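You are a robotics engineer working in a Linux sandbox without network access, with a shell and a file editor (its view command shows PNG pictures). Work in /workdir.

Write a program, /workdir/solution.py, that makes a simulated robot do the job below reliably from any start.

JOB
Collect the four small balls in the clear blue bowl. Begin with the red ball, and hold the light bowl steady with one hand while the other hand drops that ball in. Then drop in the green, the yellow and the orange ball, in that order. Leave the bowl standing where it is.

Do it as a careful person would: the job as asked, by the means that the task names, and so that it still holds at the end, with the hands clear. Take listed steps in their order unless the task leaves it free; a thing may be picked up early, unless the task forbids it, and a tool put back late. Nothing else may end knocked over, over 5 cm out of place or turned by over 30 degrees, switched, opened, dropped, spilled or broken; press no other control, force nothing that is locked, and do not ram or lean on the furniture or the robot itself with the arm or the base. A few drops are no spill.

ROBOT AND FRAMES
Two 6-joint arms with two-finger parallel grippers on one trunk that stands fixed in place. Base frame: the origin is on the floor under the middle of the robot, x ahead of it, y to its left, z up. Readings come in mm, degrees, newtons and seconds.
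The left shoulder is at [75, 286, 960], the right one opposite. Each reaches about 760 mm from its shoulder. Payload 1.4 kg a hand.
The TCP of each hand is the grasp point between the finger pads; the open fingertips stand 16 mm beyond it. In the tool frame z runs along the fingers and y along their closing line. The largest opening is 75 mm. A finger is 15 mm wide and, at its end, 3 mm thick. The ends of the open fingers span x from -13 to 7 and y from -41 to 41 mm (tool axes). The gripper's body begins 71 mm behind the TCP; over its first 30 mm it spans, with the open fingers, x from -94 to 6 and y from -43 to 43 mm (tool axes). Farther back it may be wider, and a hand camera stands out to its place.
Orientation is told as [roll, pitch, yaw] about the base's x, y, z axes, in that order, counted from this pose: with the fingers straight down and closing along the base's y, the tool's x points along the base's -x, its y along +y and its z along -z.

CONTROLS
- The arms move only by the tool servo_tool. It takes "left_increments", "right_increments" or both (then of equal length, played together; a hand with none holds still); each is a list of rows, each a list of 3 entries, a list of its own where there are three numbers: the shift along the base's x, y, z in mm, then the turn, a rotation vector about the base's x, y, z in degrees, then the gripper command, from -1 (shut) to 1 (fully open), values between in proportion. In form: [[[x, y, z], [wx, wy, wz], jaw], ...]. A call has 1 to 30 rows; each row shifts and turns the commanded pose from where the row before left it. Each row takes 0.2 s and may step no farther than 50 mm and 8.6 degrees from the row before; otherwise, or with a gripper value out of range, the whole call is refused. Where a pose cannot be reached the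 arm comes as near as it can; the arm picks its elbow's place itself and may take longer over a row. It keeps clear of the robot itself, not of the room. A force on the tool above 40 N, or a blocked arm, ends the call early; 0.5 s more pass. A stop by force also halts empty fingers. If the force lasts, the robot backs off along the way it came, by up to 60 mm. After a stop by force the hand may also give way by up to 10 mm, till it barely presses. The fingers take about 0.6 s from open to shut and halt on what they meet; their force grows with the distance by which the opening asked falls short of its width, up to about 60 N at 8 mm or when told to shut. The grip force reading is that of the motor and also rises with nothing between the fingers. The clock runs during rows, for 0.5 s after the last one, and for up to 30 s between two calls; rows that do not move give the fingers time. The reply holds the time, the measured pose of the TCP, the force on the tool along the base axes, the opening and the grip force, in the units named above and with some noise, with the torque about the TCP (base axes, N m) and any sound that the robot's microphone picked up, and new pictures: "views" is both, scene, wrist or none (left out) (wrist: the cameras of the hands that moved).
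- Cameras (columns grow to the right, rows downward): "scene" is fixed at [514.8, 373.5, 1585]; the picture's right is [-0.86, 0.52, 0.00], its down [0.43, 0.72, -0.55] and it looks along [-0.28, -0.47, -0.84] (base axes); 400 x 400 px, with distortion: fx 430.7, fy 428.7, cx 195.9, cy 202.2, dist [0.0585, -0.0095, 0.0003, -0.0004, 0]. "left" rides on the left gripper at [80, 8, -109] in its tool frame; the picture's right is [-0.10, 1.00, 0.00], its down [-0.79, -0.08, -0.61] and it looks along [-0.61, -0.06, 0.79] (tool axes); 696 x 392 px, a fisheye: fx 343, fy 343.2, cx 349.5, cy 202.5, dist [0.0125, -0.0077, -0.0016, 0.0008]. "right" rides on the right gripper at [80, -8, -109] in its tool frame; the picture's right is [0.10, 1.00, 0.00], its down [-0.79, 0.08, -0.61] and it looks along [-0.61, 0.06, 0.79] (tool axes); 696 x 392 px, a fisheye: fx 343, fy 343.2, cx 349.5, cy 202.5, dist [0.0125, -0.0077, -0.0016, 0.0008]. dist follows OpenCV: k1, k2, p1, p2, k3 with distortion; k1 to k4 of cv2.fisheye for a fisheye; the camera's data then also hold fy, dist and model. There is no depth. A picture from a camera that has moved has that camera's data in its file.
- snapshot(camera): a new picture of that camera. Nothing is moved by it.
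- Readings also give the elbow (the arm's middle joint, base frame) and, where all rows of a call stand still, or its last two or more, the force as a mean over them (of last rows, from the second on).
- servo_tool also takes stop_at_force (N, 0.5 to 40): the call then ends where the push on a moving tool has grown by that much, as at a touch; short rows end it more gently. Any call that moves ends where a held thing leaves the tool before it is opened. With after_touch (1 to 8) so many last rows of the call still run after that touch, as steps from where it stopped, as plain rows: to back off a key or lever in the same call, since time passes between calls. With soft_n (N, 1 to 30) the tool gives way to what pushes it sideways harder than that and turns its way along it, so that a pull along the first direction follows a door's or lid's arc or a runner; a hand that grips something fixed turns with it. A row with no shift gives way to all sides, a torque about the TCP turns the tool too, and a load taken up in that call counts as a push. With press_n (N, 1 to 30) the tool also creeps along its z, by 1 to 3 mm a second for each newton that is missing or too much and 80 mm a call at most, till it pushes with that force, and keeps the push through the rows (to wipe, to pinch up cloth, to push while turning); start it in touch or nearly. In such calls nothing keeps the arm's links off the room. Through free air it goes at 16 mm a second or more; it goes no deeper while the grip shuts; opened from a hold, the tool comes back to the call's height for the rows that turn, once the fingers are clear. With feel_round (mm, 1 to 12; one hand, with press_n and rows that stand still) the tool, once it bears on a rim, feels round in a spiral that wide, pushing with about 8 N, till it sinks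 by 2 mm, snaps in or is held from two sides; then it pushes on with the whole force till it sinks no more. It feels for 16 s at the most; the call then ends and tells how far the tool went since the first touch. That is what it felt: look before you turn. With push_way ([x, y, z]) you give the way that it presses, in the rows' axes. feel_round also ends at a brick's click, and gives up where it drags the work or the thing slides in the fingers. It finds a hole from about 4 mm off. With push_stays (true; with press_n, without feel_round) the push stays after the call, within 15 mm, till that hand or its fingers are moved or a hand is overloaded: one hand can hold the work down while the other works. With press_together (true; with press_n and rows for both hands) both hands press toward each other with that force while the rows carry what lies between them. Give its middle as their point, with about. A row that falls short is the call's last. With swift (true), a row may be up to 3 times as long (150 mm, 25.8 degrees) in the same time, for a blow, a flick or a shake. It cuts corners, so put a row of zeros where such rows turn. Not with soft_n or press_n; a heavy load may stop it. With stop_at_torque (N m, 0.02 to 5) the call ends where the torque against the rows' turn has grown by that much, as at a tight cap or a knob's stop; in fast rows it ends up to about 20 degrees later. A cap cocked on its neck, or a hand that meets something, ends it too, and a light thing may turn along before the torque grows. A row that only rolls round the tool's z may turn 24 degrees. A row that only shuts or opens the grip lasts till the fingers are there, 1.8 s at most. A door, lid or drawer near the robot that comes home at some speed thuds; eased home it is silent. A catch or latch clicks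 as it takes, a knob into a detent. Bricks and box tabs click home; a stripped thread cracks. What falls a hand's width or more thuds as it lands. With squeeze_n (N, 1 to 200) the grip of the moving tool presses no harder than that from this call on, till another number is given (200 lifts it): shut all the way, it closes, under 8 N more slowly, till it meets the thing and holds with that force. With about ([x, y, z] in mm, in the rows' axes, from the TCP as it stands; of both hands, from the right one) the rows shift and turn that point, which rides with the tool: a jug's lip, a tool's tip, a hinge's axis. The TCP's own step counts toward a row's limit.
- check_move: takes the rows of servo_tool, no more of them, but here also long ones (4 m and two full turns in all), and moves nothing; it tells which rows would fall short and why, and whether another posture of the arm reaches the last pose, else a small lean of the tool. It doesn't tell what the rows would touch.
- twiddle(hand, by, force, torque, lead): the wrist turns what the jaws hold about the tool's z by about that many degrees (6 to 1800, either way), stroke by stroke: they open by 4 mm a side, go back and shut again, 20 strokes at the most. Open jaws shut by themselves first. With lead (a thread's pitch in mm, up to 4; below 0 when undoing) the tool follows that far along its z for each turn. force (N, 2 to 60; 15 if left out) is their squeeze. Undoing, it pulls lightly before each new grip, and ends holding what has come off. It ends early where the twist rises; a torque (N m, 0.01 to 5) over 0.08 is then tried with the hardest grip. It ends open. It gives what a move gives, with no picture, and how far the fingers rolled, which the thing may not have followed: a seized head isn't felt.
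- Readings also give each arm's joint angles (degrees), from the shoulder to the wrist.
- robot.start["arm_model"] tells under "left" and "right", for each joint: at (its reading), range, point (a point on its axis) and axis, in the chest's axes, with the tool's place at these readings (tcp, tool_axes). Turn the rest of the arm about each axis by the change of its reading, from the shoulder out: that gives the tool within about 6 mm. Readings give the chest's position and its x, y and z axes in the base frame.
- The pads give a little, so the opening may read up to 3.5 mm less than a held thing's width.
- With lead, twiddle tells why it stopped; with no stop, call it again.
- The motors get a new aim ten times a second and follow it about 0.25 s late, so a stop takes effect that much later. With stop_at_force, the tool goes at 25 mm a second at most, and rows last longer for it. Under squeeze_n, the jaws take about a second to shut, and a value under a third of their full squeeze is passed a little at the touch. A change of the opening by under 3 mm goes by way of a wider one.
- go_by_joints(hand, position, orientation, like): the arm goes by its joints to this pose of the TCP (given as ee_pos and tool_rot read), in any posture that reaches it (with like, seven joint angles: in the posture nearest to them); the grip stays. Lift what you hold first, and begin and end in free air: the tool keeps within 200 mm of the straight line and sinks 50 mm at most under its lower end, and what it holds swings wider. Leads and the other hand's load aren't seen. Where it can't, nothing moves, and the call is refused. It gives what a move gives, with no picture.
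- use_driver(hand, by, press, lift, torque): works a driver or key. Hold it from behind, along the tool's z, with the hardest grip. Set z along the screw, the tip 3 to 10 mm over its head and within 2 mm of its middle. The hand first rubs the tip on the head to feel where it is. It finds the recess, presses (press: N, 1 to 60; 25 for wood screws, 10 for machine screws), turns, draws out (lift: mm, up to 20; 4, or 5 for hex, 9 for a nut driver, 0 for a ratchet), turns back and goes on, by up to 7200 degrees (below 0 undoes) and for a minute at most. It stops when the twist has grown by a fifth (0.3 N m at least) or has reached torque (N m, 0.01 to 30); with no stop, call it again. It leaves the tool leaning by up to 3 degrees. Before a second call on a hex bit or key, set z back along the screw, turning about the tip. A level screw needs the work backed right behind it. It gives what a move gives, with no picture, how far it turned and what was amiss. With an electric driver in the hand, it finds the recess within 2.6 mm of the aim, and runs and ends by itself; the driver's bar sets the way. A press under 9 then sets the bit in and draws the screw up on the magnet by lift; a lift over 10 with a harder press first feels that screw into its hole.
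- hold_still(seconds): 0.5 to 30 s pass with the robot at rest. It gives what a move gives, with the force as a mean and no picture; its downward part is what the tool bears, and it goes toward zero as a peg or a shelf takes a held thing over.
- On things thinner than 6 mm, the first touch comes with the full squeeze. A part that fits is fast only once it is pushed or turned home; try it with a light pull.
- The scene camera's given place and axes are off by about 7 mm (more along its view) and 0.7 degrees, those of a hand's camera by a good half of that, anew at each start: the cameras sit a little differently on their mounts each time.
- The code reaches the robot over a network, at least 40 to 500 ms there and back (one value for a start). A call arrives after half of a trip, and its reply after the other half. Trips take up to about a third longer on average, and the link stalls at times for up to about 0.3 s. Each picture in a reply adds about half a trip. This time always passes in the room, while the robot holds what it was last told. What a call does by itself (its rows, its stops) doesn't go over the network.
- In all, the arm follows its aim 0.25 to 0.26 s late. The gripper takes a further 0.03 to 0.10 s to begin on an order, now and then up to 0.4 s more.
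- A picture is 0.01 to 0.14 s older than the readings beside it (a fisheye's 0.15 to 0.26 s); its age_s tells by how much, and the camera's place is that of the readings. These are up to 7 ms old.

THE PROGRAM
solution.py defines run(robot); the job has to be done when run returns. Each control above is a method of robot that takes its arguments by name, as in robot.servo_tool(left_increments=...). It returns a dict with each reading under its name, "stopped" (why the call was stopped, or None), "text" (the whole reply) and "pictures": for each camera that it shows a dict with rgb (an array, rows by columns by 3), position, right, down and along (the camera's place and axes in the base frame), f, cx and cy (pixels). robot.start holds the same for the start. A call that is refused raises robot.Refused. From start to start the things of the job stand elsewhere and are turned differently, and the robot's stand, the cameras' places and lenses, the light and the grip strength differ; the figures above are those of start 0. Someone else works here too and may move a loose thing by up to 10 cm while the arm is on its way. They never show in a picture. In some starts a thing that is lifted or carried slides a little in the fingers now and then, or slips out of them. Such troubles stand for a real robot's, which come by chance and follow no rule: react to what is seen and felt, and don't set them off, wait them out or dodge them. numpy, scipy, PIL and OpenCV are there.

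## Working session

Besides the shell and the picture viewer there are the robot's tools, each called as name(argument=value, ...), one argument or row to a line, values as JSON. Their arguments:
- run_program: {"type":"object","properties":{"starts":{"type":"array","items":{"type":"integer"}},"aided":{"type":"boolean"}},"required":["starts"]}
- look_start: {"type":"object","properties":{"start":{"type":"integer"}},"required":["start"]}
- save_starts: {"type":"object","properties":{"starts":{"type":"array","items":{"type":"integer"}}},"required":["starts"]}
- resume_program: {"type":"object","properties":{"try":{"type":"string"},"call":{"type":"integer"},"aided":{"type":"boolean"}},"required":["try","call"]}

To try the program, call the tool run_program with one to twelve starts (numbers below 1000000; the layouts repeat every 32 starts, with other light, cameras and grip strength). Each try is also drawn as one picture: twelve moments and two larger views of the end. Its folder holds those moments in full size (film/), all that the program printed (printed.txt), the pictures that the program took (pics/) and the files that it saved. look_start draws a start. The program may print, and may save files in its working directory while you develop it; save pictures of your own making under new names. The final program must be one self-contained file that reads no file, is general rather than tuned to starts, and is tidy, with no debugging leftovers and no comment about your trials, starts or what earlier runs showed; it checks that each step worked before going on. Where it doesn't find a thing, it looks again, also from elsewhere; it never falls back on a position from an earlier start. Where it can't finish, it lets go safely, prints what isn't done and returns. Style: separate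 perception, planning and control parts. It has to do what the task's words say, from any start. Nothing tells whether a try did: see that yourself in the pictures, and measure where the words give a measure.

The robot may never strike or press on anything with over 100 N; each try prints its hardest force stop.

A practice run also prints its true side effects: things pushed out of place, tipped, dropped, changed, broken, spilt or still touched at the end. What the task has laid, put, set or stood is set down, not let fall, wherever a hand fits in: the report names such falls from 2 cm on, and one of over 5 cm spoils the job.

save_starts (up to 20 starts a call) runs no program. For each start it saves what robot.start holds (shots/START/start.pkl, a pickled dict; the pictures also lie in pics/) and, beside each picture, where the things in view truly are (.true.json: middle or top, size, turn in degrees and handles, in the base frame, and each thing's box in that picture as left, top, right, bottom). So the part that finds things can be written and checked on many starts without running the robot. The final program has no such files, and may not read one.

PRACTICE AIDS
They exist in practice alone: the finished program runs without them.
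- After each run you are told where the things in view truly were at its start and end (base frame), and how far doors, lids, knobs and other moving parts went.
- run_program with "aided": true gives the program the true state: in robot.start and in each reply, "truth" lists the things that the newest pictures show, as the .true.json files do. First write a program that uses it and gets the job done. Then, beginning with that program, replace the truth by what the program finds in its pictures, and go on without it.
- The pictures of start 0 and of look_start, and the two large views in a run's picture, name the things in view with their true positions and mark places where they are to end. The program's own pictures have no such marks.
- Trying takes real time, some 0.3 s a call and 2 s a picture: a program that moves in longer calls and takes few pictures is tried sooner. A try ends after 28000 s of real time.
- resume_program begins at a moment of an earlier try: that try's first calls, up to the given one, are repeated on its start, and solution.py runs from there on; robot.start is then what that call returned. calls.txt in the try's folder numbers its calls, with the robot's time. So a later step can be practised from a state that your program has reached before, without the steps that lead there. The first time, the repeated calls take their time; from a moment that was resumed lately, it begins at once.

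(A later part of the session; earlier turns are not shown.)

```bash
cd /workdir && sed -n 1,700p solution.py
```

```text
"""Collect four balls in the clear blue bowl: red (with the bowl held), green, yellow, orange.

Lengths are in mm and, unless said otherwise, in the robot's base frame.
"""
from contextlib import contextmanager, suppress
from dataclasses import dataclass, field, replace

import cv2
import numpy as np
from scipy.ndimage import map_coordinates
from scipy.optimize import least_squares
from scipy.spatial.distance import cdist
from scipy.spatial.transform import Rotation

ORDER = ("red", "green", "yellow", "orange")
HANDS = ("left", "right")
UP = np.array([0.0, 0.0, 1.0])

BALL_RADIUS = 13.0
RIM_RADIUS = 65.8
RIM_HEIGHT = 76.0
BOWL_FLOOR = 4.0
BOWL_WALL = np.array([[32.0, 0.0], [44.0, 16.0], [53.5, 36.0], [61.0, 56.0], [66.0, 76.0]])  # radius, height


def unit(v):
    v = np.asarray(v, float)
    return v / np.linalg.norm(v, axis=-1, keepdims=True)


def turn(vector):
    """Rotation matrix of a rotation vector in degrees."""
    return Rotation.from_rotvec(np.asarray(vector, float), degrees=True).as_matrix()


def turn_vector(matrix):
    return Rotation.from_matrix(matrix).as_rotvec(degrees=True)


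def angle_between(rotations, rotation):
    """Degrees from one or many rotation matrices to another."""
    cosine = (np.sum(rotations * rotation, axis=(-2, -1)) - 1) / 2
    return np.degrees(np.arccos(np.clip(cosine, -1, 1)))


def level_distance(a, b):
    return np.linalg.norm((a - b)[..., :2], axis=-1)


def across(axis):
    """Two unit vectors at right angles to an axis and to each other."""
    first = unit(np.cross(axis, np.eye(3)[np.argmin(np.abs(axis))]))
    return first, np.cross(axis, first)


def circle(centre, normal, radius, count):
    first, second = across(normal)
    angle = np.linspace(0, 2 * np.pi, count, endpoint=False)[:, None]
    return centre + radius * (np.cos(angle) * first + np.sin(angle) * second)


# ======================================================================================
# Perception
# ======================================================================================

HUE_RANGES = {"red": (-30, 9), "orange": (14, 36), "yellow": (38, 72), "green": (105, 160)}
EDGE_LOSS = 0.2     # pixels by which a ball's shaded edge lies inside its true outline


class View:
    """A picture with its camera's geometry."""

    def __init__(self, picture, shift=(0.0, 0.0, 0.0)):
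        self.rgb = picture["rgb"].astype(np.float32)
        self.origin = np.asarray(picture["position"], float) + shift
        self.axes = unit([picture["right"], picture["down"], picture["along"]])
        self.focal = np.array([picture["f"], picture.get("fy", picture["f"])])
        self.centre = np.array([picture["cx"], picture["cy"]])
        self.fisheye = picture.get("model") == "fisheye"
        self.dist = np.asarray(picture.get("dist", np.zeros(5)), float)

    def _stretch(self, angle):
        return 1 + angle ** 2 * np.polyval(self.dist[3::-1], angle ** 2)

    def _distort(self, xy):
        k1, k2, p1, p2, k3 = self.dist
        x, y = xy[..., 0], xy[..., 1]
        r2 = np.minimum(x * x + y * y, 1.5)
        radial = 1 + r2 * (k1 + r2 * (k2 + r2 * k3))
        return np.stack([x * radial + 2 * p1 * x * y + p2 * (r2 + 2 * x * x),
                         y * radial + 2 * p2 * x * y + p1 * (r2 + 2 * y * y)], -1)

    def project(self, points):
        local = (np.asarray(points, float) - self.origin) @ self.axes.T
        if self.fisheye:
            off_axis = np.maximum(np.linalg.norm(local[..., :2], axis=-1, keepdims=True), 1e-9)
            angle = np.minimum(np.arctan2(off_axis, local[..., 2:]), 1.6)
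            xy = local[..., :2] / off_axis * angle * self._stretch(angle)
        else:
            xy = self._distort(local[..., :2] / np.maximum(local[..., 2:], 1.0))
        return xy * self.focal + self.centre

    def rays(self, pixels):
        seen = (np.asarray(pixels, float) - self.centre) / self.focal
        if self.fisheye:
            radius = np.maximum(np.linalg.norm(seen, axis=-1, keepdims=True), 1e-9)
            angle = radius
            for _ in range(5):
                angle = radius / self._stretch(angle)
            local = np.concatenate([seen / radius * np.sin(angle), np.cos(angle)], -1)
        else:
            xy = seen
            for _ in range(5):
                xy = xy + seen - self._distort(xy)
            local = np.concatenate([xy, np.ones_like(xy[..., :1])], -1)
        return unit(local @ self.axes)

    def at_height(self, point, height):
        """Where the line of sight through a point meets a level plane."""
        sight = point - self.origin
        return self.origin + sight * (height - self.origin[2]) / min(sight[2], -1e-6)

    def shows(self, pixels, border=2):
        size = np.array(self.rgb.shape[1::-1])
        return np.all((pixels >= border) & (pixels <= size - 1 - border), axis=-1)


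def sample(image, pixels):
    return map_coordinates(image, [pixels[..., 1], pixels[..., 0]], order=1, mode="nearest")


def peak_positions(profiles):
    """Sub-sample index and height of the highest point in each row."""
    rows = np.arange(len(profiles))
    index = np.clip(profiles.argmax(axis=1), 1, profiles.shape[1] - 2)
    before, top, after = (profiles[rows, index + k] for k in (-1, 0, 1))
    bend = np.minimum(before - 2 * top + after, -1e-6)
    return index + np.clip((before - after) / (2 * bend), -1, 1), top


@dataclass
class Ball:
    centre: np.ndarray
    outline: float      # share of the outline that was seen
    pixels: float       # radius in the picture


def colour_blobs(view, colour, thinnest):
    """Patches of one colour that are at least so many pixels wide: count, labels, boxes with areas, middles."""
    hue, saturation, value = cv2.split(cv2.cvtColor(view.rgb / 255, cv2.COLOR_RGB2HSV))
    low, high = HUE_RANGES[colour]
    mask = ((hue - low) % 360 <= high - low) & (saturation > 0.42) & (value > 0.07)
    mask = cv2.morphologyEx(mask.astype(np.uint8), cv2.MORPH_OPEN, np.ones((thinnest, thinnest), np.uint8))
    return cv2.connectedComponentsWithStats(mask)


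def fit_cone(rays, tolerance):
    """The round cone that most rays lie on and fewest lie outside of: axis, half angle, share."""
    picks = np.random.default_rng(0).integers(len(rays), size=(300, 3))
    a, b, c = (rays[picks[:, k]] for k in range(3))
    axes = np.cross(b - a, c - a)
    axes /= np.maximum(np.linalg.norm(axes, axis=1, keepdims=True), 1e-12)
    axes *= np.sign(np.sum(axes * a, axis=1, keepdims=True))
    angles = np.arccos(np.clip(axes @ rays.T, -1, 1))
    misses = angles - angles[np.arange(len(picks)), picks[:, 0], None]
    score = np.exp(-(misses / tolerance) ** 2).sum(axis=1) - (misses > 2 * tolerance).sum(axis=1)
    score[angles.max(axis=1) > 0.8] = -np.inf
    miss = misses[score.argmax()]
    for _ in range(3):
        on_cone = np.abs(miss) < 1.5 * tolerance
        if on_cone.sum() < 8:
            return None
        plane = np.linalg.lstsq(rays[on_cone], np.ones(on_cone.sum()), rcond=None)[0]
        axis, half_angle = unit(plane), np.arccos(min(1 / np.linalg.norm(plane), 1.0))
        miss = np.arccos(np.clip(rays @ axis, -1, 1)) - half_angle
    return axis, half_angle, on_cone.sum()


def fit_ball(view, blob):
    """A ball's place from the outline of a coloured blob; its range follows from its size."""
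    rows, columns = np.nonzero(blob)
    middle = np.array([columns.mean(), rows.mean()])
    reach = np.hypot(columns - middle[0], rows - middle[1]).max() + 4
    tint = np.median(view.rgb[rows, columns], axis=0)
    strength = view.rgb @ unit(tint - tint.mean()).astype(np.float32)
    spokes = circle(np.zeros(3), UP, 1.0, 72)[:, :2]
    steps = np.arange(0, reach, 0.25)
    lines = middle + spokes[:, None] * steps[:, None]
    profiles = cv2.GaussianBlur(sample(strength, lines), (13, 1), 2.0)
    inside = sample(blob.astype(np.float32), lines) > 0.5
    last = len(steps) - 1 - inside[:, ::-1].argmax(axis=1)
    fall = -np.gradient(profiles, axis=1) * (np.abs(np.arange(len(steps)) - last[:, None]) <= 12)
    index, _ = peak_positions(fall)
    edge = middle + spokes * 0.25 * index[:, None]
    edge = edge[inside.any(axis=1) & view.shows(edge)]
    if len(edge) < 20:
        return None
    cone = fit_cone(view.rays(edge), (0.35 + 0.008 * reach) / view.focal[0])
    if cone is None or cone[1] < 2 / view.focal[0]:
        return None
    axis, half_angle, count = cone
    half_angle += EDGE_LOSS / view.focal[0]
    return Ball(view.origin + axis * BALL_RADIUS / np.sin(half_angle), count / len(spokes),
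                half_angle * view.focal[0])


def find_balls(view, colour):
    """All round, ball-like blobs of one colour, the clearest first."""
    count, labels, stats, _ = colour_blobs(view, colour, 3)
    saturation = 1 - view.rgb.min(axis=2) / np.maximum(view.rgb.max(axis=2), 1)
    balls = []
    for label in range(1, count):
        _, _, width, height, area = stats[label]
        if not 25 <= area <= 9000 or area < 0.3 * max(width, height) ** 2:
            continue
        blob = labels == label
        if np.percentile(saturation[blob], 75) < 0.5:
            continue
        ball = fit_ball(view, blob)
        if ball is not None and ball.outline > 0.4:
            balls.append(ball)
    return sorted(balls, key=lambda ball: -ball.outline)


@dataclass
class Rim:
    centre: np.ndarray
    normal: np.ndarray
    outline: float      # share of the ring that was seen


def blue_lines(view):
    """How much bluer each pixel is than its surroundings."""
    red, green, blue = cv2.split(cv2.GaussianBlur(view.rgb, (0, 0), 0.7))
    blueness = np.maximum(blue - np.maximum(red, green), 0) / (blue + 30)
    size = 19 if view.fisheye else 7
    kernel = cv2.getStructuringElement(cv2.MORPH_ELLIPSE, (size, size))
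    return cv2.morphologyEx(blueness, cv2.MORPH_TOPHAT, kernel)


def guess_rims(view, lines, low, high, count):
    """Level rings of the rim's size, between two heights, that many blue lines lie on; the best first."""
    cell = 3.0
    nearest, farthest = max(view.origin[2] - high, 30), max(view.origin[2] - low, 35)
    depth = np.sqrt(nearest * farthest)
    xs, ys = np.arange(-100, 900, cell), np.arange(-800, 800, cell)
    grid = np.stack([*np.meshgrid(xs, ys), np.full((len(ys), len(xs)), view.origin[2] - depth)], -1)
    pixels = view.project(grid)
    usable = view.shows(pixels) & (level_distance(grid, view.origin) < 5 * depth)
    plan = (sample(np.minimum(lines, 0.15), pixels) * usable).astype(np.float32)
    guesses = []
    for below in np.geomspace(nearest, farthest, 2 + int(np.log(farthest / nearest) / 0.04)):
        radius = RIM_RADIUS * depth / below
        span = cell * np.arange(-int(radius / cell) - 4, int(radius / cell) + 5)
        ring = np.exp(-0.5 * ((np.hypot(*np.meshgrid(span, span)) - radius) / 3.0) ** 2)
        votes = cv2.filter2D(plan, -1, ring / ring.sum(), borderType=cv2.BORDER_CONSTANT)
        index = np.unravel_index(votes.argmax(), votes.shape)
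        guesses.append(Rim(view.at_height(grid[index], view.origin[2] - below), UP, votes[index]))
    distinct = []
    for guess in sorted(guesses, key=lambda guess: -guess.outline):
        if all(np.linalg.norm(guess.centre - kept.centre) > 12 for kept in distinct):
            distinct.append(guess)
    return distinct[:count]


def fit_rim(view, lines, guess):
    """Pull a ring, free to tilt a little, onto the blue line near it."""
    lean_allowed = 5.0 if view.fisheye else 0.7
    state = np.array([*guess.centre, *np.degrees(np.cross(UP, guess.normal))[:2]])
    count = 120

    def normal_of(state):
        return turn([state[3], state[4], 0]) @ UP

    def misses(state, rays):
        normal = normal_of(state)
        reach = (state[:3] - view.origin) @ normal / (rays @ normal)
        off = np.linalg.norm(view.origin + rays * reach[:, None] - state[:3], axis=1) - RIM_RADIUS
        return np.concatenate([off / scale, state[3:] / lean_allowed])

    for band in (16.0, 12.0, 8.0, 5.0, 4.0):
        scale = max(0.5, np.linalg.norm(state[:3] - view.origin) / view.focal[0] * 0.6)
        outward = circle(np.zeros(3), normal_of(state), 1.0, count)
        steps = np.linspace(-1, 1, 41) * max(band, 5 * scale)
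        points = state[:3] + outward[:, None] * (RIM_RADIUS + steps)[:, None]
        pixels = view.project(points)
        profiles = sample(lines, pixels) * view.shows(pixels)
        index, height = peak_positions(cv2.GaussianBlur(profiles, (9, 1), 1.5))
        found = (height > 0.04) & (index > 1) & (index < len(steps) - 2)
        if found.sum() < 0.2 * count:
            return None
        radii = RIM_RADIUS + np.interp(index[found], np.arange(len(steps)), steps)
        rays = unit(state[:3] + outward[found] * radii[:, None] - view.origin)
        fit = least_squares(misses, state, args=(rays,), loss="cauchy", f_scale=band / 4, max_nfev=25)
        state = fit.x
    return Rim(state[:3], normal_of(state), np.sum(np.abs(fit.fun[:-2]) < 2) / count)


def find_rim(view, low, high, last=None):
    """The bowl's rim between two heights; last is where it was seen before."""
    lines = blue_lines(view)
    guesses = guess_rims(view, lines, low, high, 4 if view.fisheye else 2) + ([last] if last else [])
    rims = [fit_rim(view, lines, guess) for guess in guesses]
    rims = [rim for rim in rims if rim is not None and rim.outline > 0.4
            and low - 20 < rim.centre[2] < high + 20 and rim.normal[2] > np.cos(np.radians(12))]
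    return max(rims, key=lambda rim: rim.outline, default=None)


def balls_in_bowl(view, rim):
    """The colours that a picture from above shows on the bowl's floor, where balls may half hide each other."""
    floor = rim.centre - (RIM_HEIGHT - BOWL_FLOOR - BALL_RADIUS) * UP
    ball_area = np.pi * (view.focal[0] * BALL_RADIUS / np.linalg.norm(floor - view.origin)) ** 2
    inside = set()
    for colour in ORDER:
        _, _, stats, middles = colour_blobs(view, colour, 5)
        for area, middle in zip(stats[1:, cv2.CC_STAT_AREA], middles[1:]):
            place = view.at_height(view.origin + view.rays(middle), floor[2])
            if 0.06 < area / ball_area < 2.5 and level_distance(place, floor) < 44:
                inside.add(colour)
    return inside


# Outline of the two fingertips in the right hand's picture, in pixels from the tip, clockwise.
TIP_OUTLINES = (np.array([[-28.3, 33], [-2.3, 0], [3, 0.6], [4.6, 12], [4.1, 30]]),
                np.array([[-9.6, 35], [-9.2, 20.5], [-3.7, 0.7], [1.8, 0.3], [25, 35]]))
TIP_POINTS = np.array([[6.6, -39.1, 15.8], [6.6, 39.1, 15.8]])


def find_tip(view, outline, guess):
    """Pixel of the dark wedge with this outline near a guess, and the contrast of its weakest side."""
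    brightness = np.log(cv2.GaussianBlur(view.rgb.max(axis=2), (0, 0), 0.8) + 10)
    span = np.arange(-26, 26.1, 0.5)
    places = guess + np.stack(np.meshgrid(span, span), -1)
    middle = outline.mean(axis=0)
    sides = []
    for start, end in zip(outline[:-1], outline[1:]):
        outward = unit([end[1] - start[1], start[0] - end[0]])
< truncated lines 338-417 >
....append((height - RIM_HEIGHT, spread))
        heights, spreads = np.array(self._table_heights).T
        self.table = np.average(heights, weights=spreads ** -3)

    def _rim_heights(self):
        return (600, 1000) if self.table is None else (self.table + RIM_HEIGHT - 28, self.table + RIM_HEIGHT + 28)

    def _lying_ball(self, view, colour, slack):
        """The clearest ball of this colour that lies about at the table's height, near the robot."""
        for ball in find_balls(view, colour) if self.table is not None else ():
            sight = np.linalg.norm(ball.centre - view.origin)
            level = abs(ball.centre[2] - self.table - BALL_RADIUS) < 22 + slack * sight
            if level and ball.centre[0] < 800 and abs(ball.centre[1]) < 850 and (ball.outline > 0.6 or sight < 260):
                return ball
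        return None

    def _from_scene(self, view):
        seen = {}
        rim = find_rim(view, *self._rim_heights())
        if rim is not None:
            self._note_rim_height(rim.centre[2], 14.0)
            seen["bowl"] = Sighting(view.at_height(rim.centre, self.table + RIM_HEIGHT), 20.0)
        for colour in ORDER:
            ball = self._lying_ball(view, colour, 0.12)
            if ball is not None:
                seen[colour] = Sighting(view.at_height(ball.centre, self.table + BALL_RADIUS), 20.0)
        return seen

    def _from_hand(self, hand, view, tcp):
        def sighting(thing):
            spread = (2 + 0.07 * np.linalg.norm(thing.centre - tcp)) / min(thing.outline + 0.3, 1)
            return Sighting(thing.centre, spread, thing, view)

        seen = {}
        rim = find_rim(view, *self._rim_heights(), self._last_rims.get(hand))
        if rim is not None:
            seen["bowl"] = sighting(rim)
            self._last_rims[hand] = rim
            self._note_rim_height(rim.centre[2], seen["bowl"].spread)
        for colour in ORDER:
            ball = self._lying_ball(view, colour, 0.08)
            if ball is not None:
                seen[colour] = sighting(ball)
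        return seen


# ======================================================================================
# Planning
# ======================================================================================

FINGERS_DOWN = np.diag([-1.0, 1.0, -1.0])
BEAM = np.array([[-65.0, -432.0, 795.0], [163.0, 432.0, 855.0]])    # the robot's cross beam
POSTS = np.array([[60.0, 300.0, 1060.0], [60.0, -300.0, 1060.0]])   # tops of the arms' pedestals
POST_RADIUS = 55.0
LINK_RADIUS = 43.0
ELBOW = 3                   # its index among the joints
FULL_OPENING = 75.0
PICK_OPENING = 52.0
DROP_OPENING = 36.0
HOLD_OPENING = 30.0
TIP_CLEARANCE = 3.0         # between fingertips and table when gripping a ball
WALL_SLOPE = 16.0           # degrees, of the bowl's wall just under the rim
PINCH_RADIUS = RIM_RADIUS - 2.0             # of the middle of the wall under the rim's bead
RIM_IN_TOOL = np.array([-6.0, 0.0, -5.0])   # where the rim crosses the pads of the holding hand
TRAVEL_HEIGHT = RIM_HEIGHT + 45.0           # of the TCP over the table

# Gaps to the robot's body, the other arm, the balls, the table and the bowl.
AMPLE_GAPS = np.array([35.0, 36.0, 22.0, 18.0, 20.0])
PASSING_GAPS = np.array([24.0, 21.0, 12.0, 12.0, 20.0])     # needed on the way
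LEAST_GAPS = np.array([13.0, 10.0, 1.0, 1.0, 1.0])          # needed at a target
SEEING_ERRORS = np.array([3.0, 12.0, 4.0, 10.0, 4.0])       # by which a new look may shrink them


@dataclass
class Pose:
    position: np.ndarray
    rotation: np.ndarray

    def shifted(self, shift):
        return Pose(self.position + shift, self.rotation)


@dataclass
class Plan:
    pose: Pose
    point: np.ndarray       # the point of the tool that goes to the target, in tool axes
    approach: np.ndarray    # from the pose to where the hand hovers before it
    opening: float          # of the fingers along the approach
    bowl_side: str          # the hand keeps "outside" of the bowl, goes "inside" or is "astride" its rim
    cost: float
    upright: np.ndarray = field(default_factory=UP.copy)    # the bowl's axis that the pose was set for

    @property
    def target(self):
        return self.pose.position + self.pose.rotation @ self.point

    @property
    def hover(self):
        return self.pose.shifted(self.approach)


def hand_spheres(opening):
    """Spheres (x, y, z, radius in tool axes) that fill the fingers, the gripper and its camera."""
    spheres = []
    for z in (14, 6, -4, -15, -27, -40, -56):
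        radius = min(1.5 + 0.15 * (16 - z), 11.0)
        back = max(-19 + 0.72 * z, -60)
        for x in np.linspace(back + radius, 9 - radius, 2 if z > 0 else 4):
            spheres += [(x, side * (opening / 2 + radius), z, radius) for side in (-1, 1)]
    spheres += [(x, y, -86, 19) for x in (-78, -44, -10) for y in (-28, 0, 28)]
    spheres += [(-44, 0, -120, 33), (-44, 0, -160, 35), (80, 0, -109, 22), (50, 0, -115, 12), (20, 0, -120, 12)]
    return np.array(spheres, float)


class Arm:
    """Kinematics and bulk of one arm; all methods take a batch of postures or poses."""

    def __init__(self, model, chest_position, chest_axes):
        chest = np.array(chest_axes, float).T
        self.reference = np.array(model["at"], float)
        self.limits = np.array(model["range"], float)
        self.points = np.array(model["point"]) @ chest.T + chest_position
        self.axes = np.array(model["axis"]) @ chest.T
        self.tcp = chest @ model["tcp"] + chest_position
        self.tool = chest @ np.array(model["tool_axes"]).T
        self.moving = self.limits[:, 1] > self.limits[:, 0]
        self.foot = self.points[0]

    def forward(self, joints):
        """TCP, tool rotation, and each joint's point and axis."""
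        rotation = np.tile(np.eye(3), (len(joints), 1, 1))
        shift = np.zeros((len(joints), 3))
        points, axes = [], []
        for point, axis, angle in zip(self.points, self.axes, (joints - self.reference).T):
            points.append(rotation @ point + shift)
            axes.append(rotation @ axis)
            rotation = rotation @ turn(angle[:, None] * axis)
            shift = points[-1] - rotation @ point
        return rotation @ self.tcp + shift, rotation @ self.tool, np.stack(points, 1), np.stack(axes, 1)

    def bearing(self, positions):
        offsets = positions - self.foot
        return np.degrees(np.arctan2(offsets[..., 1], offsets[..., 0]))

    def inverse(self, positions, rotations):
        """Joint angles, and how many degrees they keep from their limits (below 0: out of reach)."""
        joints = np.tile([0.0, 35.0, 0.0, 85.0, 55.0, 90.0, 0.0], (len(positions), 1))
        swing = self.bearing(positions) - self.bearing(self.points[4])
        joints[:, 0] = self.reference[0] + self.axes[0, 2] * swing
        lever = 200.0
        for _ in range(16):
            tcp, rotation, points, axes = self.forward(joints)
            twist = np.radians(turn_vector(rotations @ rotation.transpose(0, 2, 1)))
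            error = np.concatenate([(positions - tcp) / lever, twist], axis=1)
            effect = np.concatenate([np.cross(axes, tcp[:, None] - points) / lever, axes], axis=2)
            damped = effect.transpose(0, 2, 1) @ effect + 0.002 * np.eye(6)
            step = np.degrees(effect @ np.linalg.solve(damped, error[..., None]))[..., 0]
            step *= 25 / np.maximum(np.abs(step).max(axis=1, keepdims=True), 25)
            joints = np.clip(joints + step, *self.limits.T)
        room = np.minimum(joints - self.limits[:, 0], self.limits[:, 1] - joints)
        room[:, ELBOW] -= 26    # a nearly straight arm does not follow its commands
        return joints, np.where(np.linalg.norm(error, axis=1) < 0.01, room[:, self.moving].min(axis=1), -1)

    def solve(self, poses):
        return self.inverse(np.array([pose.position for pose in poses]), np.array([pose.rotation for pose in poses]))

    def spheres(self, joints, opening):
        """Centres and radii of spheres that fill the hand and the arm."""
        tcp, rotation, points, _ = self.forward(joints)
        hand = hand_spheres(opening)
        shoulder, elbow, wrist, knuckle = (points[:, k] for k in (1, 3, 4, 5))
        links = [a + share * (b - a) for a, b in ((shoulder, elbow), (elbow, wrist))
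                 for share in (0.35, 0.57, 0.78, 1.0)]
        links += [knuckle, knuckle + 22 * unit(knuckle - (tcp + rotation @ [-44.0, 0.0, -167.0]))]
        centres = np.concatenate([tcp[:, None] + hand[:, :3] @ rotation.transpose(0, 2, 1), np.stack(links, 1)], 1)
        return centres, np.concatenate([hand[:, 3], np.full(len(links), LINK_RADIUS)])

    def spheres_at(self, pose, opening):
        """The same for a single pose, as a batch of one."""
        return self.spheres(self.solve([pose])[0], opening)


def wall_distance(points, bowl):
    """Distance of points from the bowl's wall, and whether they lie in its hollow."""
    flat = np.stack([level_distance(points, bowl), points[..., 2] - bowl[2]], -1)
    distance = np.inf
    for start, end in zip(BOWL_WALL[:-1], BOWL_WALL[1:]):
        along = np.clip((flat - start) @ (end - start) / np.sum((end - start) ** 2), 0, 1)
        distance = np.minimum(distance, np.linalg.norm(flat - start - along[..., None] * (end - start), axis=-1))
    hollow = (flat[..., 1] < RIM_HEIGHT) & (flat[..., 0] < np.interp(flat[..., 1], *BOWL_WALL.T[::-1]))
    return distance, hollow


def bowl_distance(points, bowl, from_inside=False):
    """Signed distance from the bowl, for a hand that keeps outside of it or reaches into it."""
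    distance, hollow = wall_distance(points, bowl)
    wrong_side = ~hollow & (points[..., 2] < bowl[2] + RIM_HEIGHT) & (distance < 25) if from_inside else hollow
    return np.where(wrong_side, -distance, distance)


@dataclass
class Obstacles:
    bowl: np.ndarray        # middle of its foot
    balls: list
    other_arm: tuple        # centres and radii of its spheres, as a batch of one

    def gaps(self, centres, radii, bowl_side="outside"):
        """For a batch of sphere sets, the gaps in the order of LEAST_GAPS."""
        far = np.full(centres.shape[:-1], 1000.0)
        body = np.linalg.norm(np.maximum(np.maximum(BEAM[0] - centres, centres - BEAM[1]), 0), axis=-1)
        for post in POSTS:
            distance = np.hypot(level_distance(centres, post), np.maximum(centres[..., 2] - post[2], 0))
            near = (radii < LINK_RADIUS) & (centres[..., 2] > BEAM[1, 2])
            body = np.minimum(body, np.where(near, distance - POST_RADIUS, far))
        balls = np.min([far] + [np.linalg.norm(centres - ball, axis=-1) - BALL_RADIUS for ball in self.balls], axis=0)
        arm = (cdist(centres.reshape(-1, 3), self.other_arm[0][0]) - self.other_arm[1]).min(axis=1).reshape(far.shape)
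        table = np.where(radii > 10, centres[..., 2] - self.bowl[2], far)
        wall = far if bowl_side == "astride" else bowl_distance(centres, self.bowl, bowl_side == "inside")
        return (np.stack([body, arm, balls, table, wall], axis=1) - radii).min(axis=-1)


def crowding(gaps):
    """The cost of gaps that are less than ample."""
    return 40 * np.sum(np.maximum((AMPLE_GAPS - gaps) / (AMPLE_GAPS - LEAST_GAPS), 0) ** 2, axis=-1)


def strain(joints, room):
    """The cost of postures near a joint's limit or stretched out, where friction reads as a large force."""
    return 0.06 * np.maximum(20 - room, 0) ** 2 + 0.035 * np.maximum(72 - joints[:, ELBOW], 0) ** 2


def tool_rotations(pitches, rolls):
    """Fingers-down rotations all round; a pitch above 0 lowers the camera's side of the hand."""
    angles = np.array([(yaw, pitch, roll) for yaw in range(0, 360, 15) for pitch in pitches for roll in rolls], float)
    yaw, pitch, roll = (angles[:, [k]] for k in range(3))
    return turn(yaw * UP) @ FINGERS_DOWN @ turn(pitch * [0, -1, 0]) @ turn(roll * [1, 0, 0]), angles[:, 1], angles[:, 2]


def rank_plans(arm, obstacles, target, rotations, points, approaches, costs, opening, bowl_side, failed):
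    """The best few candidates that are in reach, clear all along their approach and unlike each other."""
    approaches = np.broadcast_to(approaches, points.shape)
    positions = target - np.einsum("nij,nj->ni", rotations, points)
    low, low_room = arm.inverse(positions, rotations)
    high, high_room = arm.inverse(positions + approaches, rotations)
    costs = costs + np.maximum(strain(low, low_room), strain(high, high_room)) + 0.04 * np.abs(low[:, -1])
    keep = np.nonzero(np.minimum(low_room, high_room) > 3)[0]
    if len(keep) == 0:
        return []
    (low_centres, radii), (high_centres, _) = arm.spheres(low[keep], opening), arm.spheres(high[keep], opening)
    gaps = np.min([obstacles.gaps(low_centres + share * (high_centres - low_centres), radii, bowl_side)
                   for share in (0, 0.15, 0.3, 0.5, 0.75, 1)], axis=0)
    costs = costs[keep] + crowding(gaps)
    for rotation in failed:
        costs += 25 * (angle_between(rotations[keep], rotation) < 25)
    plans = []
    for index in np.argsort(costs):
        k = keep[index]
        if len(plans) < 10 and np.all(gaps[index] > LEAST_GAPS) and not any(
                angle_between(rotations[k], plan.pose.rotation) < 20 for plan in plans):
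            pose = Pose(positions[k], rotations[k])
            plans.append(Plan(pose, points[k], approaches[k], opening, bowl_side, costs[index]))
    return plans


def plan_picks(arm, obstacles, ball, failed):
    """Grips on a ball that lies on the table; failed lists tool rotations that have led to trouble."""
    rotations, pitch, roll = tool_rotations((-35, -22, -10, 0, 10, 20, 30, 40), (-8, 0, 8))
    corners = np.array([(x, side * (PICK_OPENING / 2 + 3), 16) for x in (-6, 7) for side in (-1, 1)])
    points = np.tile([-3.0, 0.0, 0.0], (len(rotations), 1))
    lowest = (rotations[:, 2] @ (corners - points[0]).T).min(axis=1)
    points[:, 2] = (lowest + BALL_RADIUS - TIP_CLEARANCE) / rotations[:, 2, 2]
    outward = unit((ball - obstacles.bowl) * [1, 1, 0])
    overhang = max(105 - level_distance(ball, obstacles.bowl), 0)
    approach = (TRAVEL_HEIGHT - BALL_RADIUS) * UP + overhang * outward
    sight = ball + np.linspace(0.25, 1, 8)[:, None] * (rotations @ [80.0, 0.0, -115.0])[:, None]
    hidden = np.clip(14 - bowl_distance(sight, obstacles.bowl).min(axis=1), 0, 18)     # by the bowl's wall
    costs = 0.1 * np.abs(pitch - 10) + 0.5 * np.abs(roll) + 2.0 * (points[:, 2] - 6) + 5 * hidden
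    return rank_plans(arm, obstacles, ball, rotations, points, approach, costs, PICK_OPENING, "outside", failed)


def release_point(bowl, holder_at=None, pile=0.0):
    """Where a ball is let go, from the bowl's foot: just clear of the pile in it, a little off the holder."""
    height = np.clip(pile, BOWL_FLOOR + 2 * BALL_RADIUS, BOWL_FLOOR + 4 * BALL_RADIUS) + BALL_RADIUS + 3
    return height * UP + (0 if holder_at is None else 8 * unit((bowl - holder_at) * [1, 1, 0]))
```

run_program(
  starts=[711092,656446,215066,190806,987001,724491,206775,937488,402151,313606,22927,379051],
)

```text
start 711092: the program ran to its end; ended at 194 s after 102 calls; force stops 0; side effects: none; picture: runs/026_start711092/film.png
truly, at the start (base frame, mm): ball middle [521.0, -235.0, 753.0], turned 166.0 degrees; bowl middle [395.0, -75.0, 778.0], turned -77.0 degrees; ball middle [507.0, 134.0, 753.0], turned -125.0 degrees; ball middle [422.0, -245.0, 753.0], turned -25.0 degrees; ball middle [395.0, 186.0, 753.0], turned -102.0 degrees
truly, at the end (base frame, mm): ball middle [406.0, -56.0, 757.0], turned 159.0 degrees; bowl middle [397.0, -80.0, 778.0], turned -72.0 degrees; ball middle [385.0, -103.0, 757.0], turned -77.0 degrees; ball middle [378.0, -65.0, 757.0], turned 43.0 degrees; ball middle [403.0, -83.0, 757.0], turned -134.0 degrees
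All four balls are in the bowl.

start 656446: the program ran to its end; ended at 224 s after 105 calls; force stops 0; side effects: none; picture: runs/026_start656446/film.png
truly, at the start (base frame, mm): ball middle [428.0, -148.0, 753.0], turned 70.0 degrees; bowl middle [424.0, -14.0, 778.0], turned 103.0 degrees; ball middle [498.0, 234.0, 753.0], turned -4.0 degrees; ball middle [504.0, -210.0, 753.0], turned 17.0 degrees; ball middle [471.0, 160.0, 753.0], turned -2.0 degrees
truly, at the end (base frame, mm): ball middle [437.0, 5.0, 757.0], turned -155.0 degrees; bowl middle [423.0, -16.0, 778.0], turned 103.0 degrees; ball middle [412.0, -38.0, 757.0], turned 22.0 degrees; ball middle [400.0, -5.0, 757.0], turned 33.0 degrees; ball middle [439.0, -26.0, 757.0], turned 118.0 degrees
All four balls are in the bowl.

start 215066: the program ran to its end; ended at 201 s after 106 calls; force stops 0; side effects: none; picture: runs/026_start215066/film.png
truly, at the start (base frame, mm): ball middle [404.0, -168.0, 753.0], turned -24.0 degrees; bowl middle [344.0, -62.0, 778.0], turned -176.0 degrees; ball middle [393.0, 131.0, 753.0], turned -58.0 degrees; ball middle [496.0, -120.0, 753.0], turned 93.0 degrees; ball middle [358.0, 238.0, 753.0], turned 45.0 degrees
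truly, at the end (base frame, mm): ball middle [323.0, -79.0, 757.0], turned -42.0 degrees; bowl middle [343.0, -64.0, 778.0], turned -177.0 degrees; ball middle [360.0, -44.0, 757.0], turned -20.0 degrees; ball middle [358.0, -84.0, 757.0], turned -167.0 degrees; ball middle [342.0, -62.0, 764.0], turned -32.0 degrees; ball tray middle [625.0, -485.0, 753.0], turned -90.0 degrees
Aiming again: the bowl is not where it was.
All four balls are in the bowl.

start 190806: the program ran to its end; ended at 251 s after 102 calls; force stops 0; side effects: none; picture: runs/026_start190806/film.png
truly, at the start (base frame, mm): ball middle [418.0, -118.0, 753.0], turned -40.0 degrees; bowl middle [407.0, 6.0, 778.0], turned -77.0 degrees; ball middle [426.0, 122.0, 753.0], turned 111.0 degrees; ball middle [370.0, -234.0, 753.0], turned -23.0 degrees; ball middle [403.0, 307.0, 753.0], turned 44.0 degrees
truly, at the end (base frame, mm): ball middle [413.0, -18.0, 757.0], turned -8.0 degrees; bowl middle [406.0, 7.0, 778.0], turned -76.0 degrees; ball middle [429.0, 19.0, 757.0], turned 101.0 degrees; ball middle [383.0, 18.0, 757.0], turned 121.0 degrees; ball middle [406.0, 7.0, 762.0], turned -24.0 degrees; ball tray middle [625.0, -485.0, 753.0], turned -90.0 degrees
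All four balls are in the bowl.

start 987001: the program ran to its end; ended at 216 s after 102 calls; force stops 0; side effects: none; picture: runs/026_start987001/film.png
truly, at the start (base frame, mm): ball middle [503.0, -210.0, 753.0], turned -53.0 degrees; bowl middle [398.0, 14.0, 778.0], turned 118.0 degrees; ball middle [513.0, 260.0, 753.0], turned -52.0 degrees; ball middle [451.0, -217.0, 753.0], turned -102.0 degrees; ball middle [408.0, 225.0, 753.0], turned -92.0 degrees; ball tray middle [625.0, -485.0, 753.0], turned -90.0 degrees
truly, at the end (base frame, mm): ball middle [409.0, -10.0, 757.0], turned -148.0 degrees; bowl middle [398.0, 13.0, 778.0], turned 119.0 degrees; ball middle [416.0, 32.0, 757.0], turned -65.0 degrees; ball middle [375.0, 26.0, 757.0], turned 18.0 degrees; ball middle [398.0, 13.0, 763.0], turned -99.0 degrees; ball tray middle [625.0, -485.0, 753.0], turned -90.0 degrees
All four balls are in the bowl.

start 724491: the program ran to its end; ended at 233 s after 102 calls; force stops 0; side effects: none; picture: runs/026_start724491/film.png
truly, at the start (base frame, mm): ball middle [456.0, -274.0, 753.0], turned 29.0 degrees; bowl middle [342.0, 32.0, 778.0], turned 79.0 degrees; ball middle [472.0, 4.0, 753.0], turned -31.0 degrees; ball middle [370.0, -190.0, 753.0], turned -126.0 degrees; ball middle [503.0, 185.0, 753.0], turned 120.0 degrees
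truly, at the end (base frame, mm): ball middle [360.0, 13.0, 757.0], turned 18.0 degrees; bowl middle [342.0, 31.0, 778.0], turned 80.0 degrees; ball middle [327.0, 45.0, 757.0], turned -131.0 degrees; ball middle [328.0, 10.0, 757.0], turned -8.0 degrees; ball middle [357.0, 47.0, 757.0], turned 121.0 degrees; ball tray middle [625.0, -535.0, 753.0], turned -90.0 degrees
All four balls are in the bowl.

start 206775: the program ran to its end; ended at 220 s after 102 calls; force stops 0; side effects: none; picture: runs/026_start206775/film.png
truly, at the start (base frame, mm): ball middle [510.0, -147.0, 753.0], turned -138.0 degrees; bowl middle [348.0, 23.0, 778.0], turned 106.0 degrees; ball middle [451.0, 140.0, 753.0], turned 25.0 degrees; ball middle [451.0, -180.0, 753.0], turned -20.0 degrees; ball middle [338.0, 268.0, 753.0], turned -110.0 degrees; ball tray middle [625.0, -485.0, 753.0], turned -90.0 degrees
truly, at the end (base frame, mm): ball middle [343.0, -3.0, 757.0], turned 152.0 degrees; bowl middle [347.0, 23.0, 778.0], turned 106.0 degrees; ball middle [348.0, 48.0, 757.0], turned 71.0 degrees; ball middle [368.0, 18.0, 757.0], turned 108.0 degrees; ball middle [322.0, 21.0, 757.0], turned -42.0 degrees; ball tray middle [625.0, -485.0, 753.0], turned -90.0 degrees
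All four balls are in the bowl.

start 937488: the program ran to its end; ended at 231 s after 102 calls; force stops 0; side effects: none; picture: runs/026_start937488/film.png
truly, at the start (base frame, mm): ball middle [567.0, -117.0, 753.0], turned -27.0 degrees; bowl middle [469.0, 61.0, 778.0], turned 164.0 degrees; ball middle [439.0, 239.0, 753.0], turned 76.0 degrees; ball middle [576.0, -273.0, 753.0], turned 84.0 degrees; ball middle [500.0, 172.0, 753.0], turned 99.0 degrees
truly, at the end (base frame, mm): ball middle [482.0, 39.0, 757.0], turned -174.0 degrees; bowl middle [466.0, 59.0, 778.0], turned 162.0 degrees; ball middle [448.0, 77.0, 757.0], turned -10.0 degrees; ball middle [489.0, 69.0, 757.0], turned 128.0 degrees; ball middle [449.0, 40.0, 757.0], turned -30.0 degrees; ball tray middle [675.0, -485.0, 753.0], turned -90.0 degrees
All four balls are in the bowl.

start 402151: the program ran to its end; ended at 210 s after 105 calls; force stops 0; side effects: none; picture: runs/026_start402151/film.png
truly, at the start (base frame, mm): ball middle [392.0, 85.0, 753.0], turned -55.0 degrees; bowl middle [231.0, 202.0, 778.0], turned 100.0 degrees; ball middle [83.0, 499.0, 753.0], turned 84.0 degrees; ball middle [320.0, 94.0, 753.0], turned 135.0 degrees; ball middle [247.0, 398.0, 753.0], turned -48.0 degrees; plastic table sheet middle [548.0, 477.0, 741.0], its own corners [[33.0, 686.0, 740.0], [768.0, -53.0, 740.0], [1084.0, 265.0, 740.0], [473.0, 878.0, 740.0]], 100% lying open
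truly, at the end (base frame, mm): ball middle [233.0, 174.0, 757.0], turned -115.0 degrees; bowl middle [230.0, 200.0, 778.0], turned 100.0 degrees; ball middle [218.0, 199.0, 757.0], turned 5.0 degrees; ball middle [254.0, 196.0, 757.0], turned 37.0 degrees; ball middle [236.0, 193.0, 776.0], turned -89.0 degrees; plastic table sheet middle [548.0, 477.0, 741.0], its own corners [[33.0, 686.0, 740.0], [768.0, -53.0, 740.0], [1084.0, 265.0, 740.0], [473.0, 878.0, 740.0]], 100% lying open; depth camera plug middle [384.0, 859.0, 756.0], turned 55.0 degrees
Trying again: the red ball is not where it was.
All four balls are in the bowl.

start 313606: the program ran to its end; ended at 199 s after 103 calls; force stops 0; side effects: none; picture: runs/026_start313606/film.png
truly, at the start (base frame, mm): ball middle [588.0, -178.0, 753.0], turned -21.0 degrees; bowl middle [378.0, -32.0, 778.0], turned -29.0 degrees; ball middle [416.0, 195.0, 753.0], turned 147.0 degrees; ball middle [617.0, -283.0, 753.0], turned 107.0 degrees; ball middle [476.0, 110.0, 753.0], turned 82.0 degrees
truly, at the end (base frame, mm): ball middle [394.0, -14.0, 757.0], turned -31.0 degrees; bowl middle [380.0, -36.0, 778.0], turned -27.0 degrees; ball middle [380.0, -60.0, 757.0], turned -90.0 degrees; ball middle [374.0, -33.0, 757.0], turned 156.0 degrees; ball middle [400.0, -40.0, 757.0], turned 73.0 degrees
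truly, parts that move: laptop enter key slides from 0 (shut) to 2 (open) mm: -0 at the start, -0 to -0 on the way, -0 at the end; laptop power button slides from 0 (shut) to 1 (open) mm: -0 at the start, -0 to -0 on the way, -0 at the end
All four balls are in the bowl.

start 22927: the program ran to its end; ended at 213 s after 104 calls; force stops 0; side effects: none; picture: runs/026_start22927/film.png
truly, at the start (base frame, mm): ball middle [488.0, -235.0, 753.0], turned 21.0 degrees; bowl middle [507.0, -15.0, 778.0], turned 40.0 degrees; ball middle [554.0, 158.0, 753.0], turned 90.0 degrees; ball middle [514.0, -293.0, 753.0], turned -43.0 degrees; ball middle [380.0, 179.0, 753.0], turned -69.0 degrees
truly, at the end (base frame, mm): ball middle [505.0, 7.0, 757.0], turned 50.0 degrees; bowl middle [506.0, -19.0, 778.0], turned 40.0 degrees; ball middle [503.0, -45.0, 757.0], turned -48.0 degrees; ball middle [501.0, -19.0, 762.0], turned 35.0 degrees; ball middle [526.0, -28.0, 757.0], turned -118.0 degrees
All four balls are in the bowl.

start 379051: the program ran to its end; ended at 224 s after 102 calls; force stops 0; side effects: none; picture: runs/026_start379051/film.png
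truly, at the start (base frame, mm): ball middle [456.0, -274.0, 753.0], turned 29.0 degrees; bowl middle [342.0, 32.0, 778.0], turned 79.0 degrees; ball middle [472.0, 4.0, 753.0], turned -31.0 degrees; ball middle [370.0, -190.0, 753.0], turned -126.0 degrees; ball middle [503.0, 185.0, 753.0], turned 120.0 degrees
truly, at the end (base frame, mm): ball middle [349.0, 5.0, 757.0], turned -9.0 degrees; bowl middle [344.0, 30.0, 778.0], turned 81.0 degrees; ball middle [351.0, 55.0, 757.0], turned -144.0 degrees; ball middle [318.0, 29.0, 757.0], turned -114.0 degrees; ball middle [352.0, 30.0, 766.0], turned 84.0 degrees; ball tray middle [625.0, -535.0, 753.0], turned -90.0 degrees
All four balls are in the bowl.
```

View /workdir/runs/026_start402151/film.png

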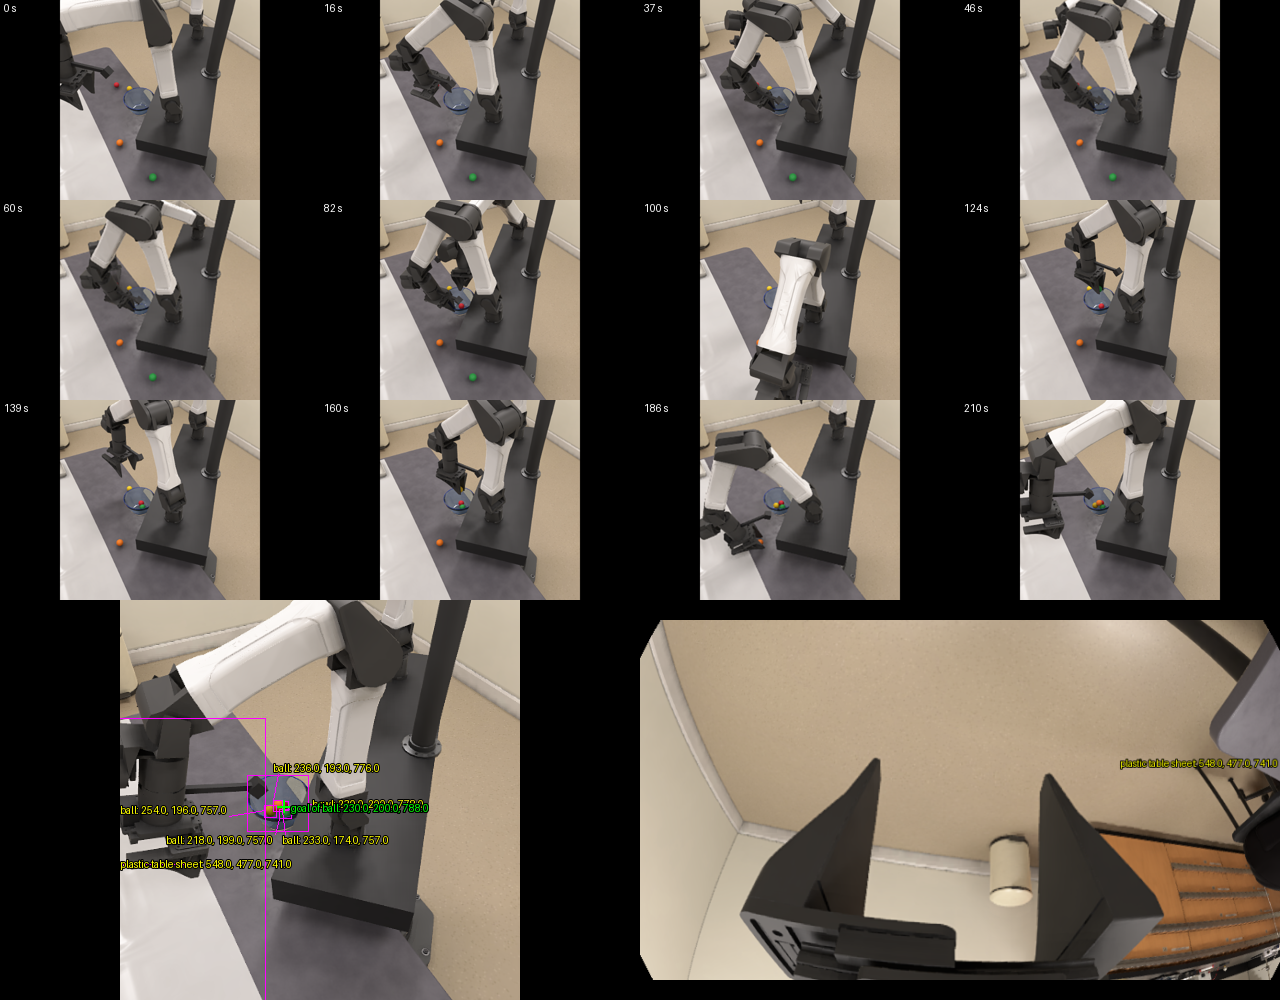

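View /workdir/runs/026_start215066/film.png

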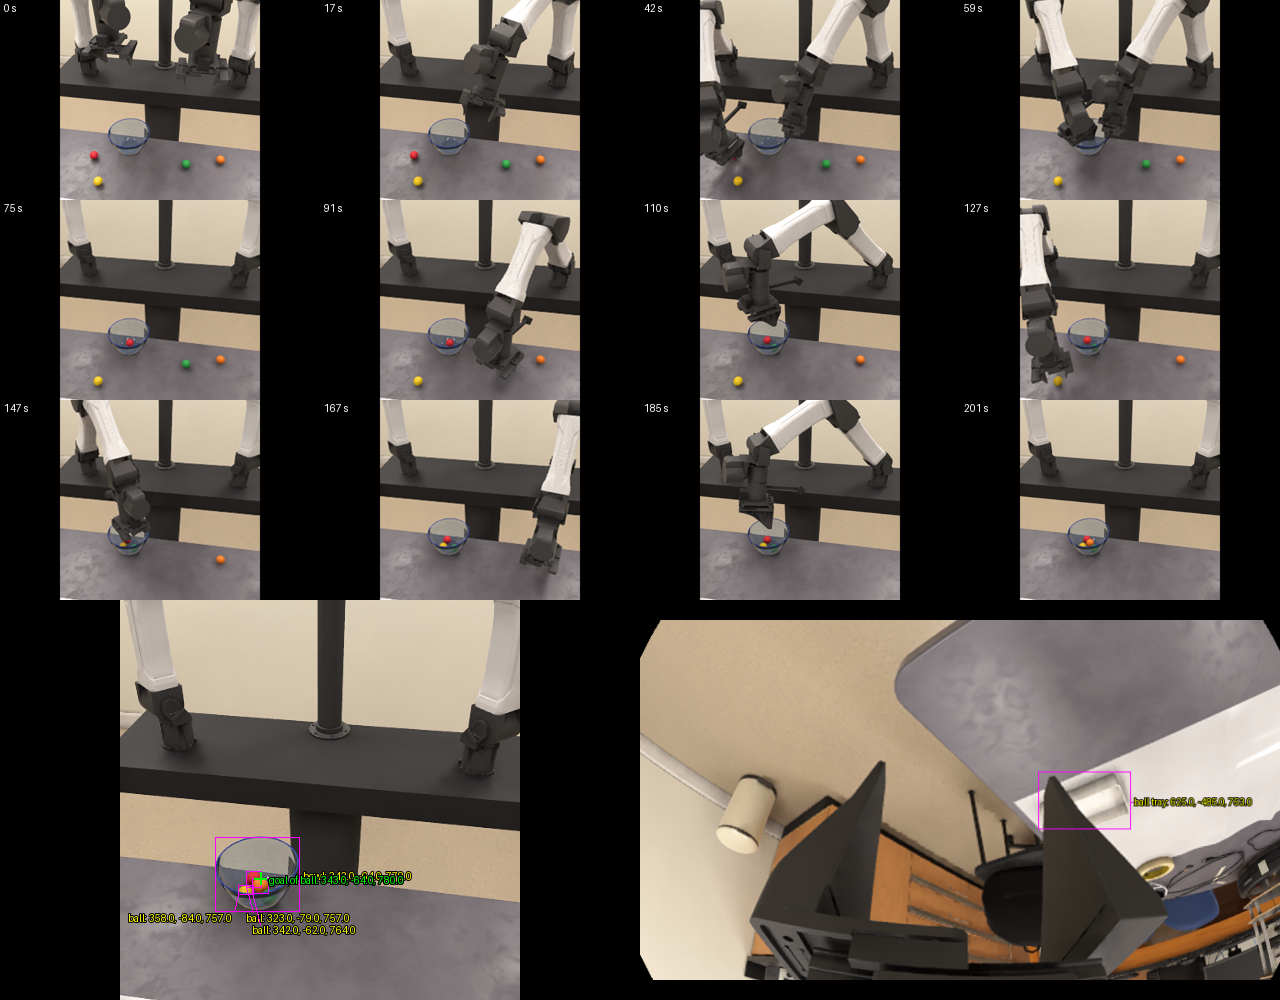

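```bash
cd /workdir && sed -n 338,420p solution.py; cat replay.py | head -80
```

```text
        outward *= np.sign(outward @ (start - middle))
        points = np.linspace(start, end, 8)[1:-1, None, None] + places
        step = sample(brightness, points + outward) - sample(brightness, points - outward)
        sides.append(np.tanh(step / 0.4).mean(axis=0))
    score = np.sum(sides, axis=0)
    index = np.unravel_index(score.argmax(), score.shape)
    return places[index], min(side[index] for side in sides)


def mount_error(view, hand, position, rotation):
    """How far the hand's camera sits from its given place (tool axes), seen from the open fingertips."""
    outlines = TIP_OUTLINES if hand == "right" else [o * [-1, 1] for o in TIP_OUTLINES[::-1]]
    tips = position + TIP_POINTS @ rotation.T
    pixels, contrasts = zip(*(find_tip(view, o, g) for o, g in zip(outlines, view.project(tips))))
    first, second = view.rays(np.array(pixels))
    gap = tips[1] - tips[0]
    ranges = np.linalg.lstsq(np.column_stack([-first, second]), gap, rcond=None)[0]
    skew = np.linalg.norm(second * ranges[1] - first * ranges[0] - gap)
    seen = view.origin + (first * ranges[0] + second * ranges[1]) / 2
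    error = (tips.mean(axis=0) - seen) @ rotation
    return error if min(contrasts) > 0.2 and skew < 2 and np.linalg.norm(error) < 16 else None


@dataclass
class Sighting:
    place: np.ndarray
    spread: float       # how far off it may be
    found: object = None
    view: View = None


class World:
    """Where the table top, the bowl's rim and the balls were last seen."""

    def __init__(self):
        self.known = {}
        self.table = None
        self._table_heights = []
        self._scene_errors = []
        self._last_rims = {}

    @property
    def bowl(self):
        """The middle of the bowl's foot."""
        return np.append(self.known["bowl"].place[:2], self.table)

    def ball(self, colour):
        return np.append(self.known[colour].place[:2], self.table + BALL_RADIUS)

    def forget(self, name):
        self.known.pop(name, None)

    def update(self, scene, hand_views):
        """Take in a scene view (or None) and {hand: (view, TCP)}; return what the hands' cameras show."""
        far = self._from_scene(scene) if scene else {}
        near = {}
        for hand, (view, tcp) in hand_views.items():
            for name, seen in self._from_hand(hand, view, tcp).items():
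                if name not in near or seen.spread < near[name].spread:
                    near[name] = seen
        for name in far.keys() & near.keys():
            error = (near[name].place - far[name].place) * [1, 1, 0]
            if near[name].spread < 12 and np.linalg.norm(error) < 50:
                self._scene_errors.append(error)
        for name, seen in far.items():
            if self._scene_errors:
                seen = Sighting(seen.place + np.median(self._scene_errors, axis=0), 10.0)
            self._note(name, seen)
        for name, seen in near.items():
            self._note(name, seen)
        return near

    def _note(self, name, seen):
        old = self.known.get(name)
        if (old is None or seen.spread <= max(old.spread, 13)
                or level_distance(seen.place, old.place) > 1.5 * (seen.spread + old.spread)):
            self.known[name] = seen

    def _note_rim_height(self, height, spread):
        self._table_heights.append((height - RIM_HEIGHT, spread))
        heights, spreads = np.array(self._table_heights).T
        self.table = np.average(heights, weights=spreads ** -3)

import os,time,sys,glob
from tools import *
exec(''.join(open(f).read() for f in sorted(glob.glob('parts/[0123]*.py'))))
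def trace(*a): pass
np.set_printoptions(suppress=True,linewidth=200,precision=1)
def getlog(run):
    L=pickle.load(open(f'runs/{run}/log.pkl','rb'))
    for n,k,r in L:
        for p in r.get('pictures',{}).values(): p['rgb']=cv2.imdecode(p['png'],1)
    return L
if __name__=='__main__':
    L=getlog(sys.argv[1]); a,b=int(sys.argv[2]),int(sys.argv[3])
    class R: start=L[0][2]; Refused=Exception
    rig=Rig(R); w=World()
    for i,(n,k,r) in enumerate(L[:b]):
        if not r.get('pictures'): continue
        rig.reading=r; near=w.update(*rig.views())
        if i>=a:
            print(i,list(r['pictures']),'table %.0f'%w.table,'|',*[f"{n}:{s.place} o{s.found.outline:.2f}"+(f" n{np.degrees(s.found.normal[:2])}" if n=='bowl' else '') for n,s in near.items()])
            if len(sys.argv)>4: print('     known',*[f"{n}:{s.place}" for n,s in w.known.items()]); print('     true ',*[f"{t['name']}:{t['centre']}" for t in r.get('truth',[]) if t['name'] in ('ball','bowl')])
```

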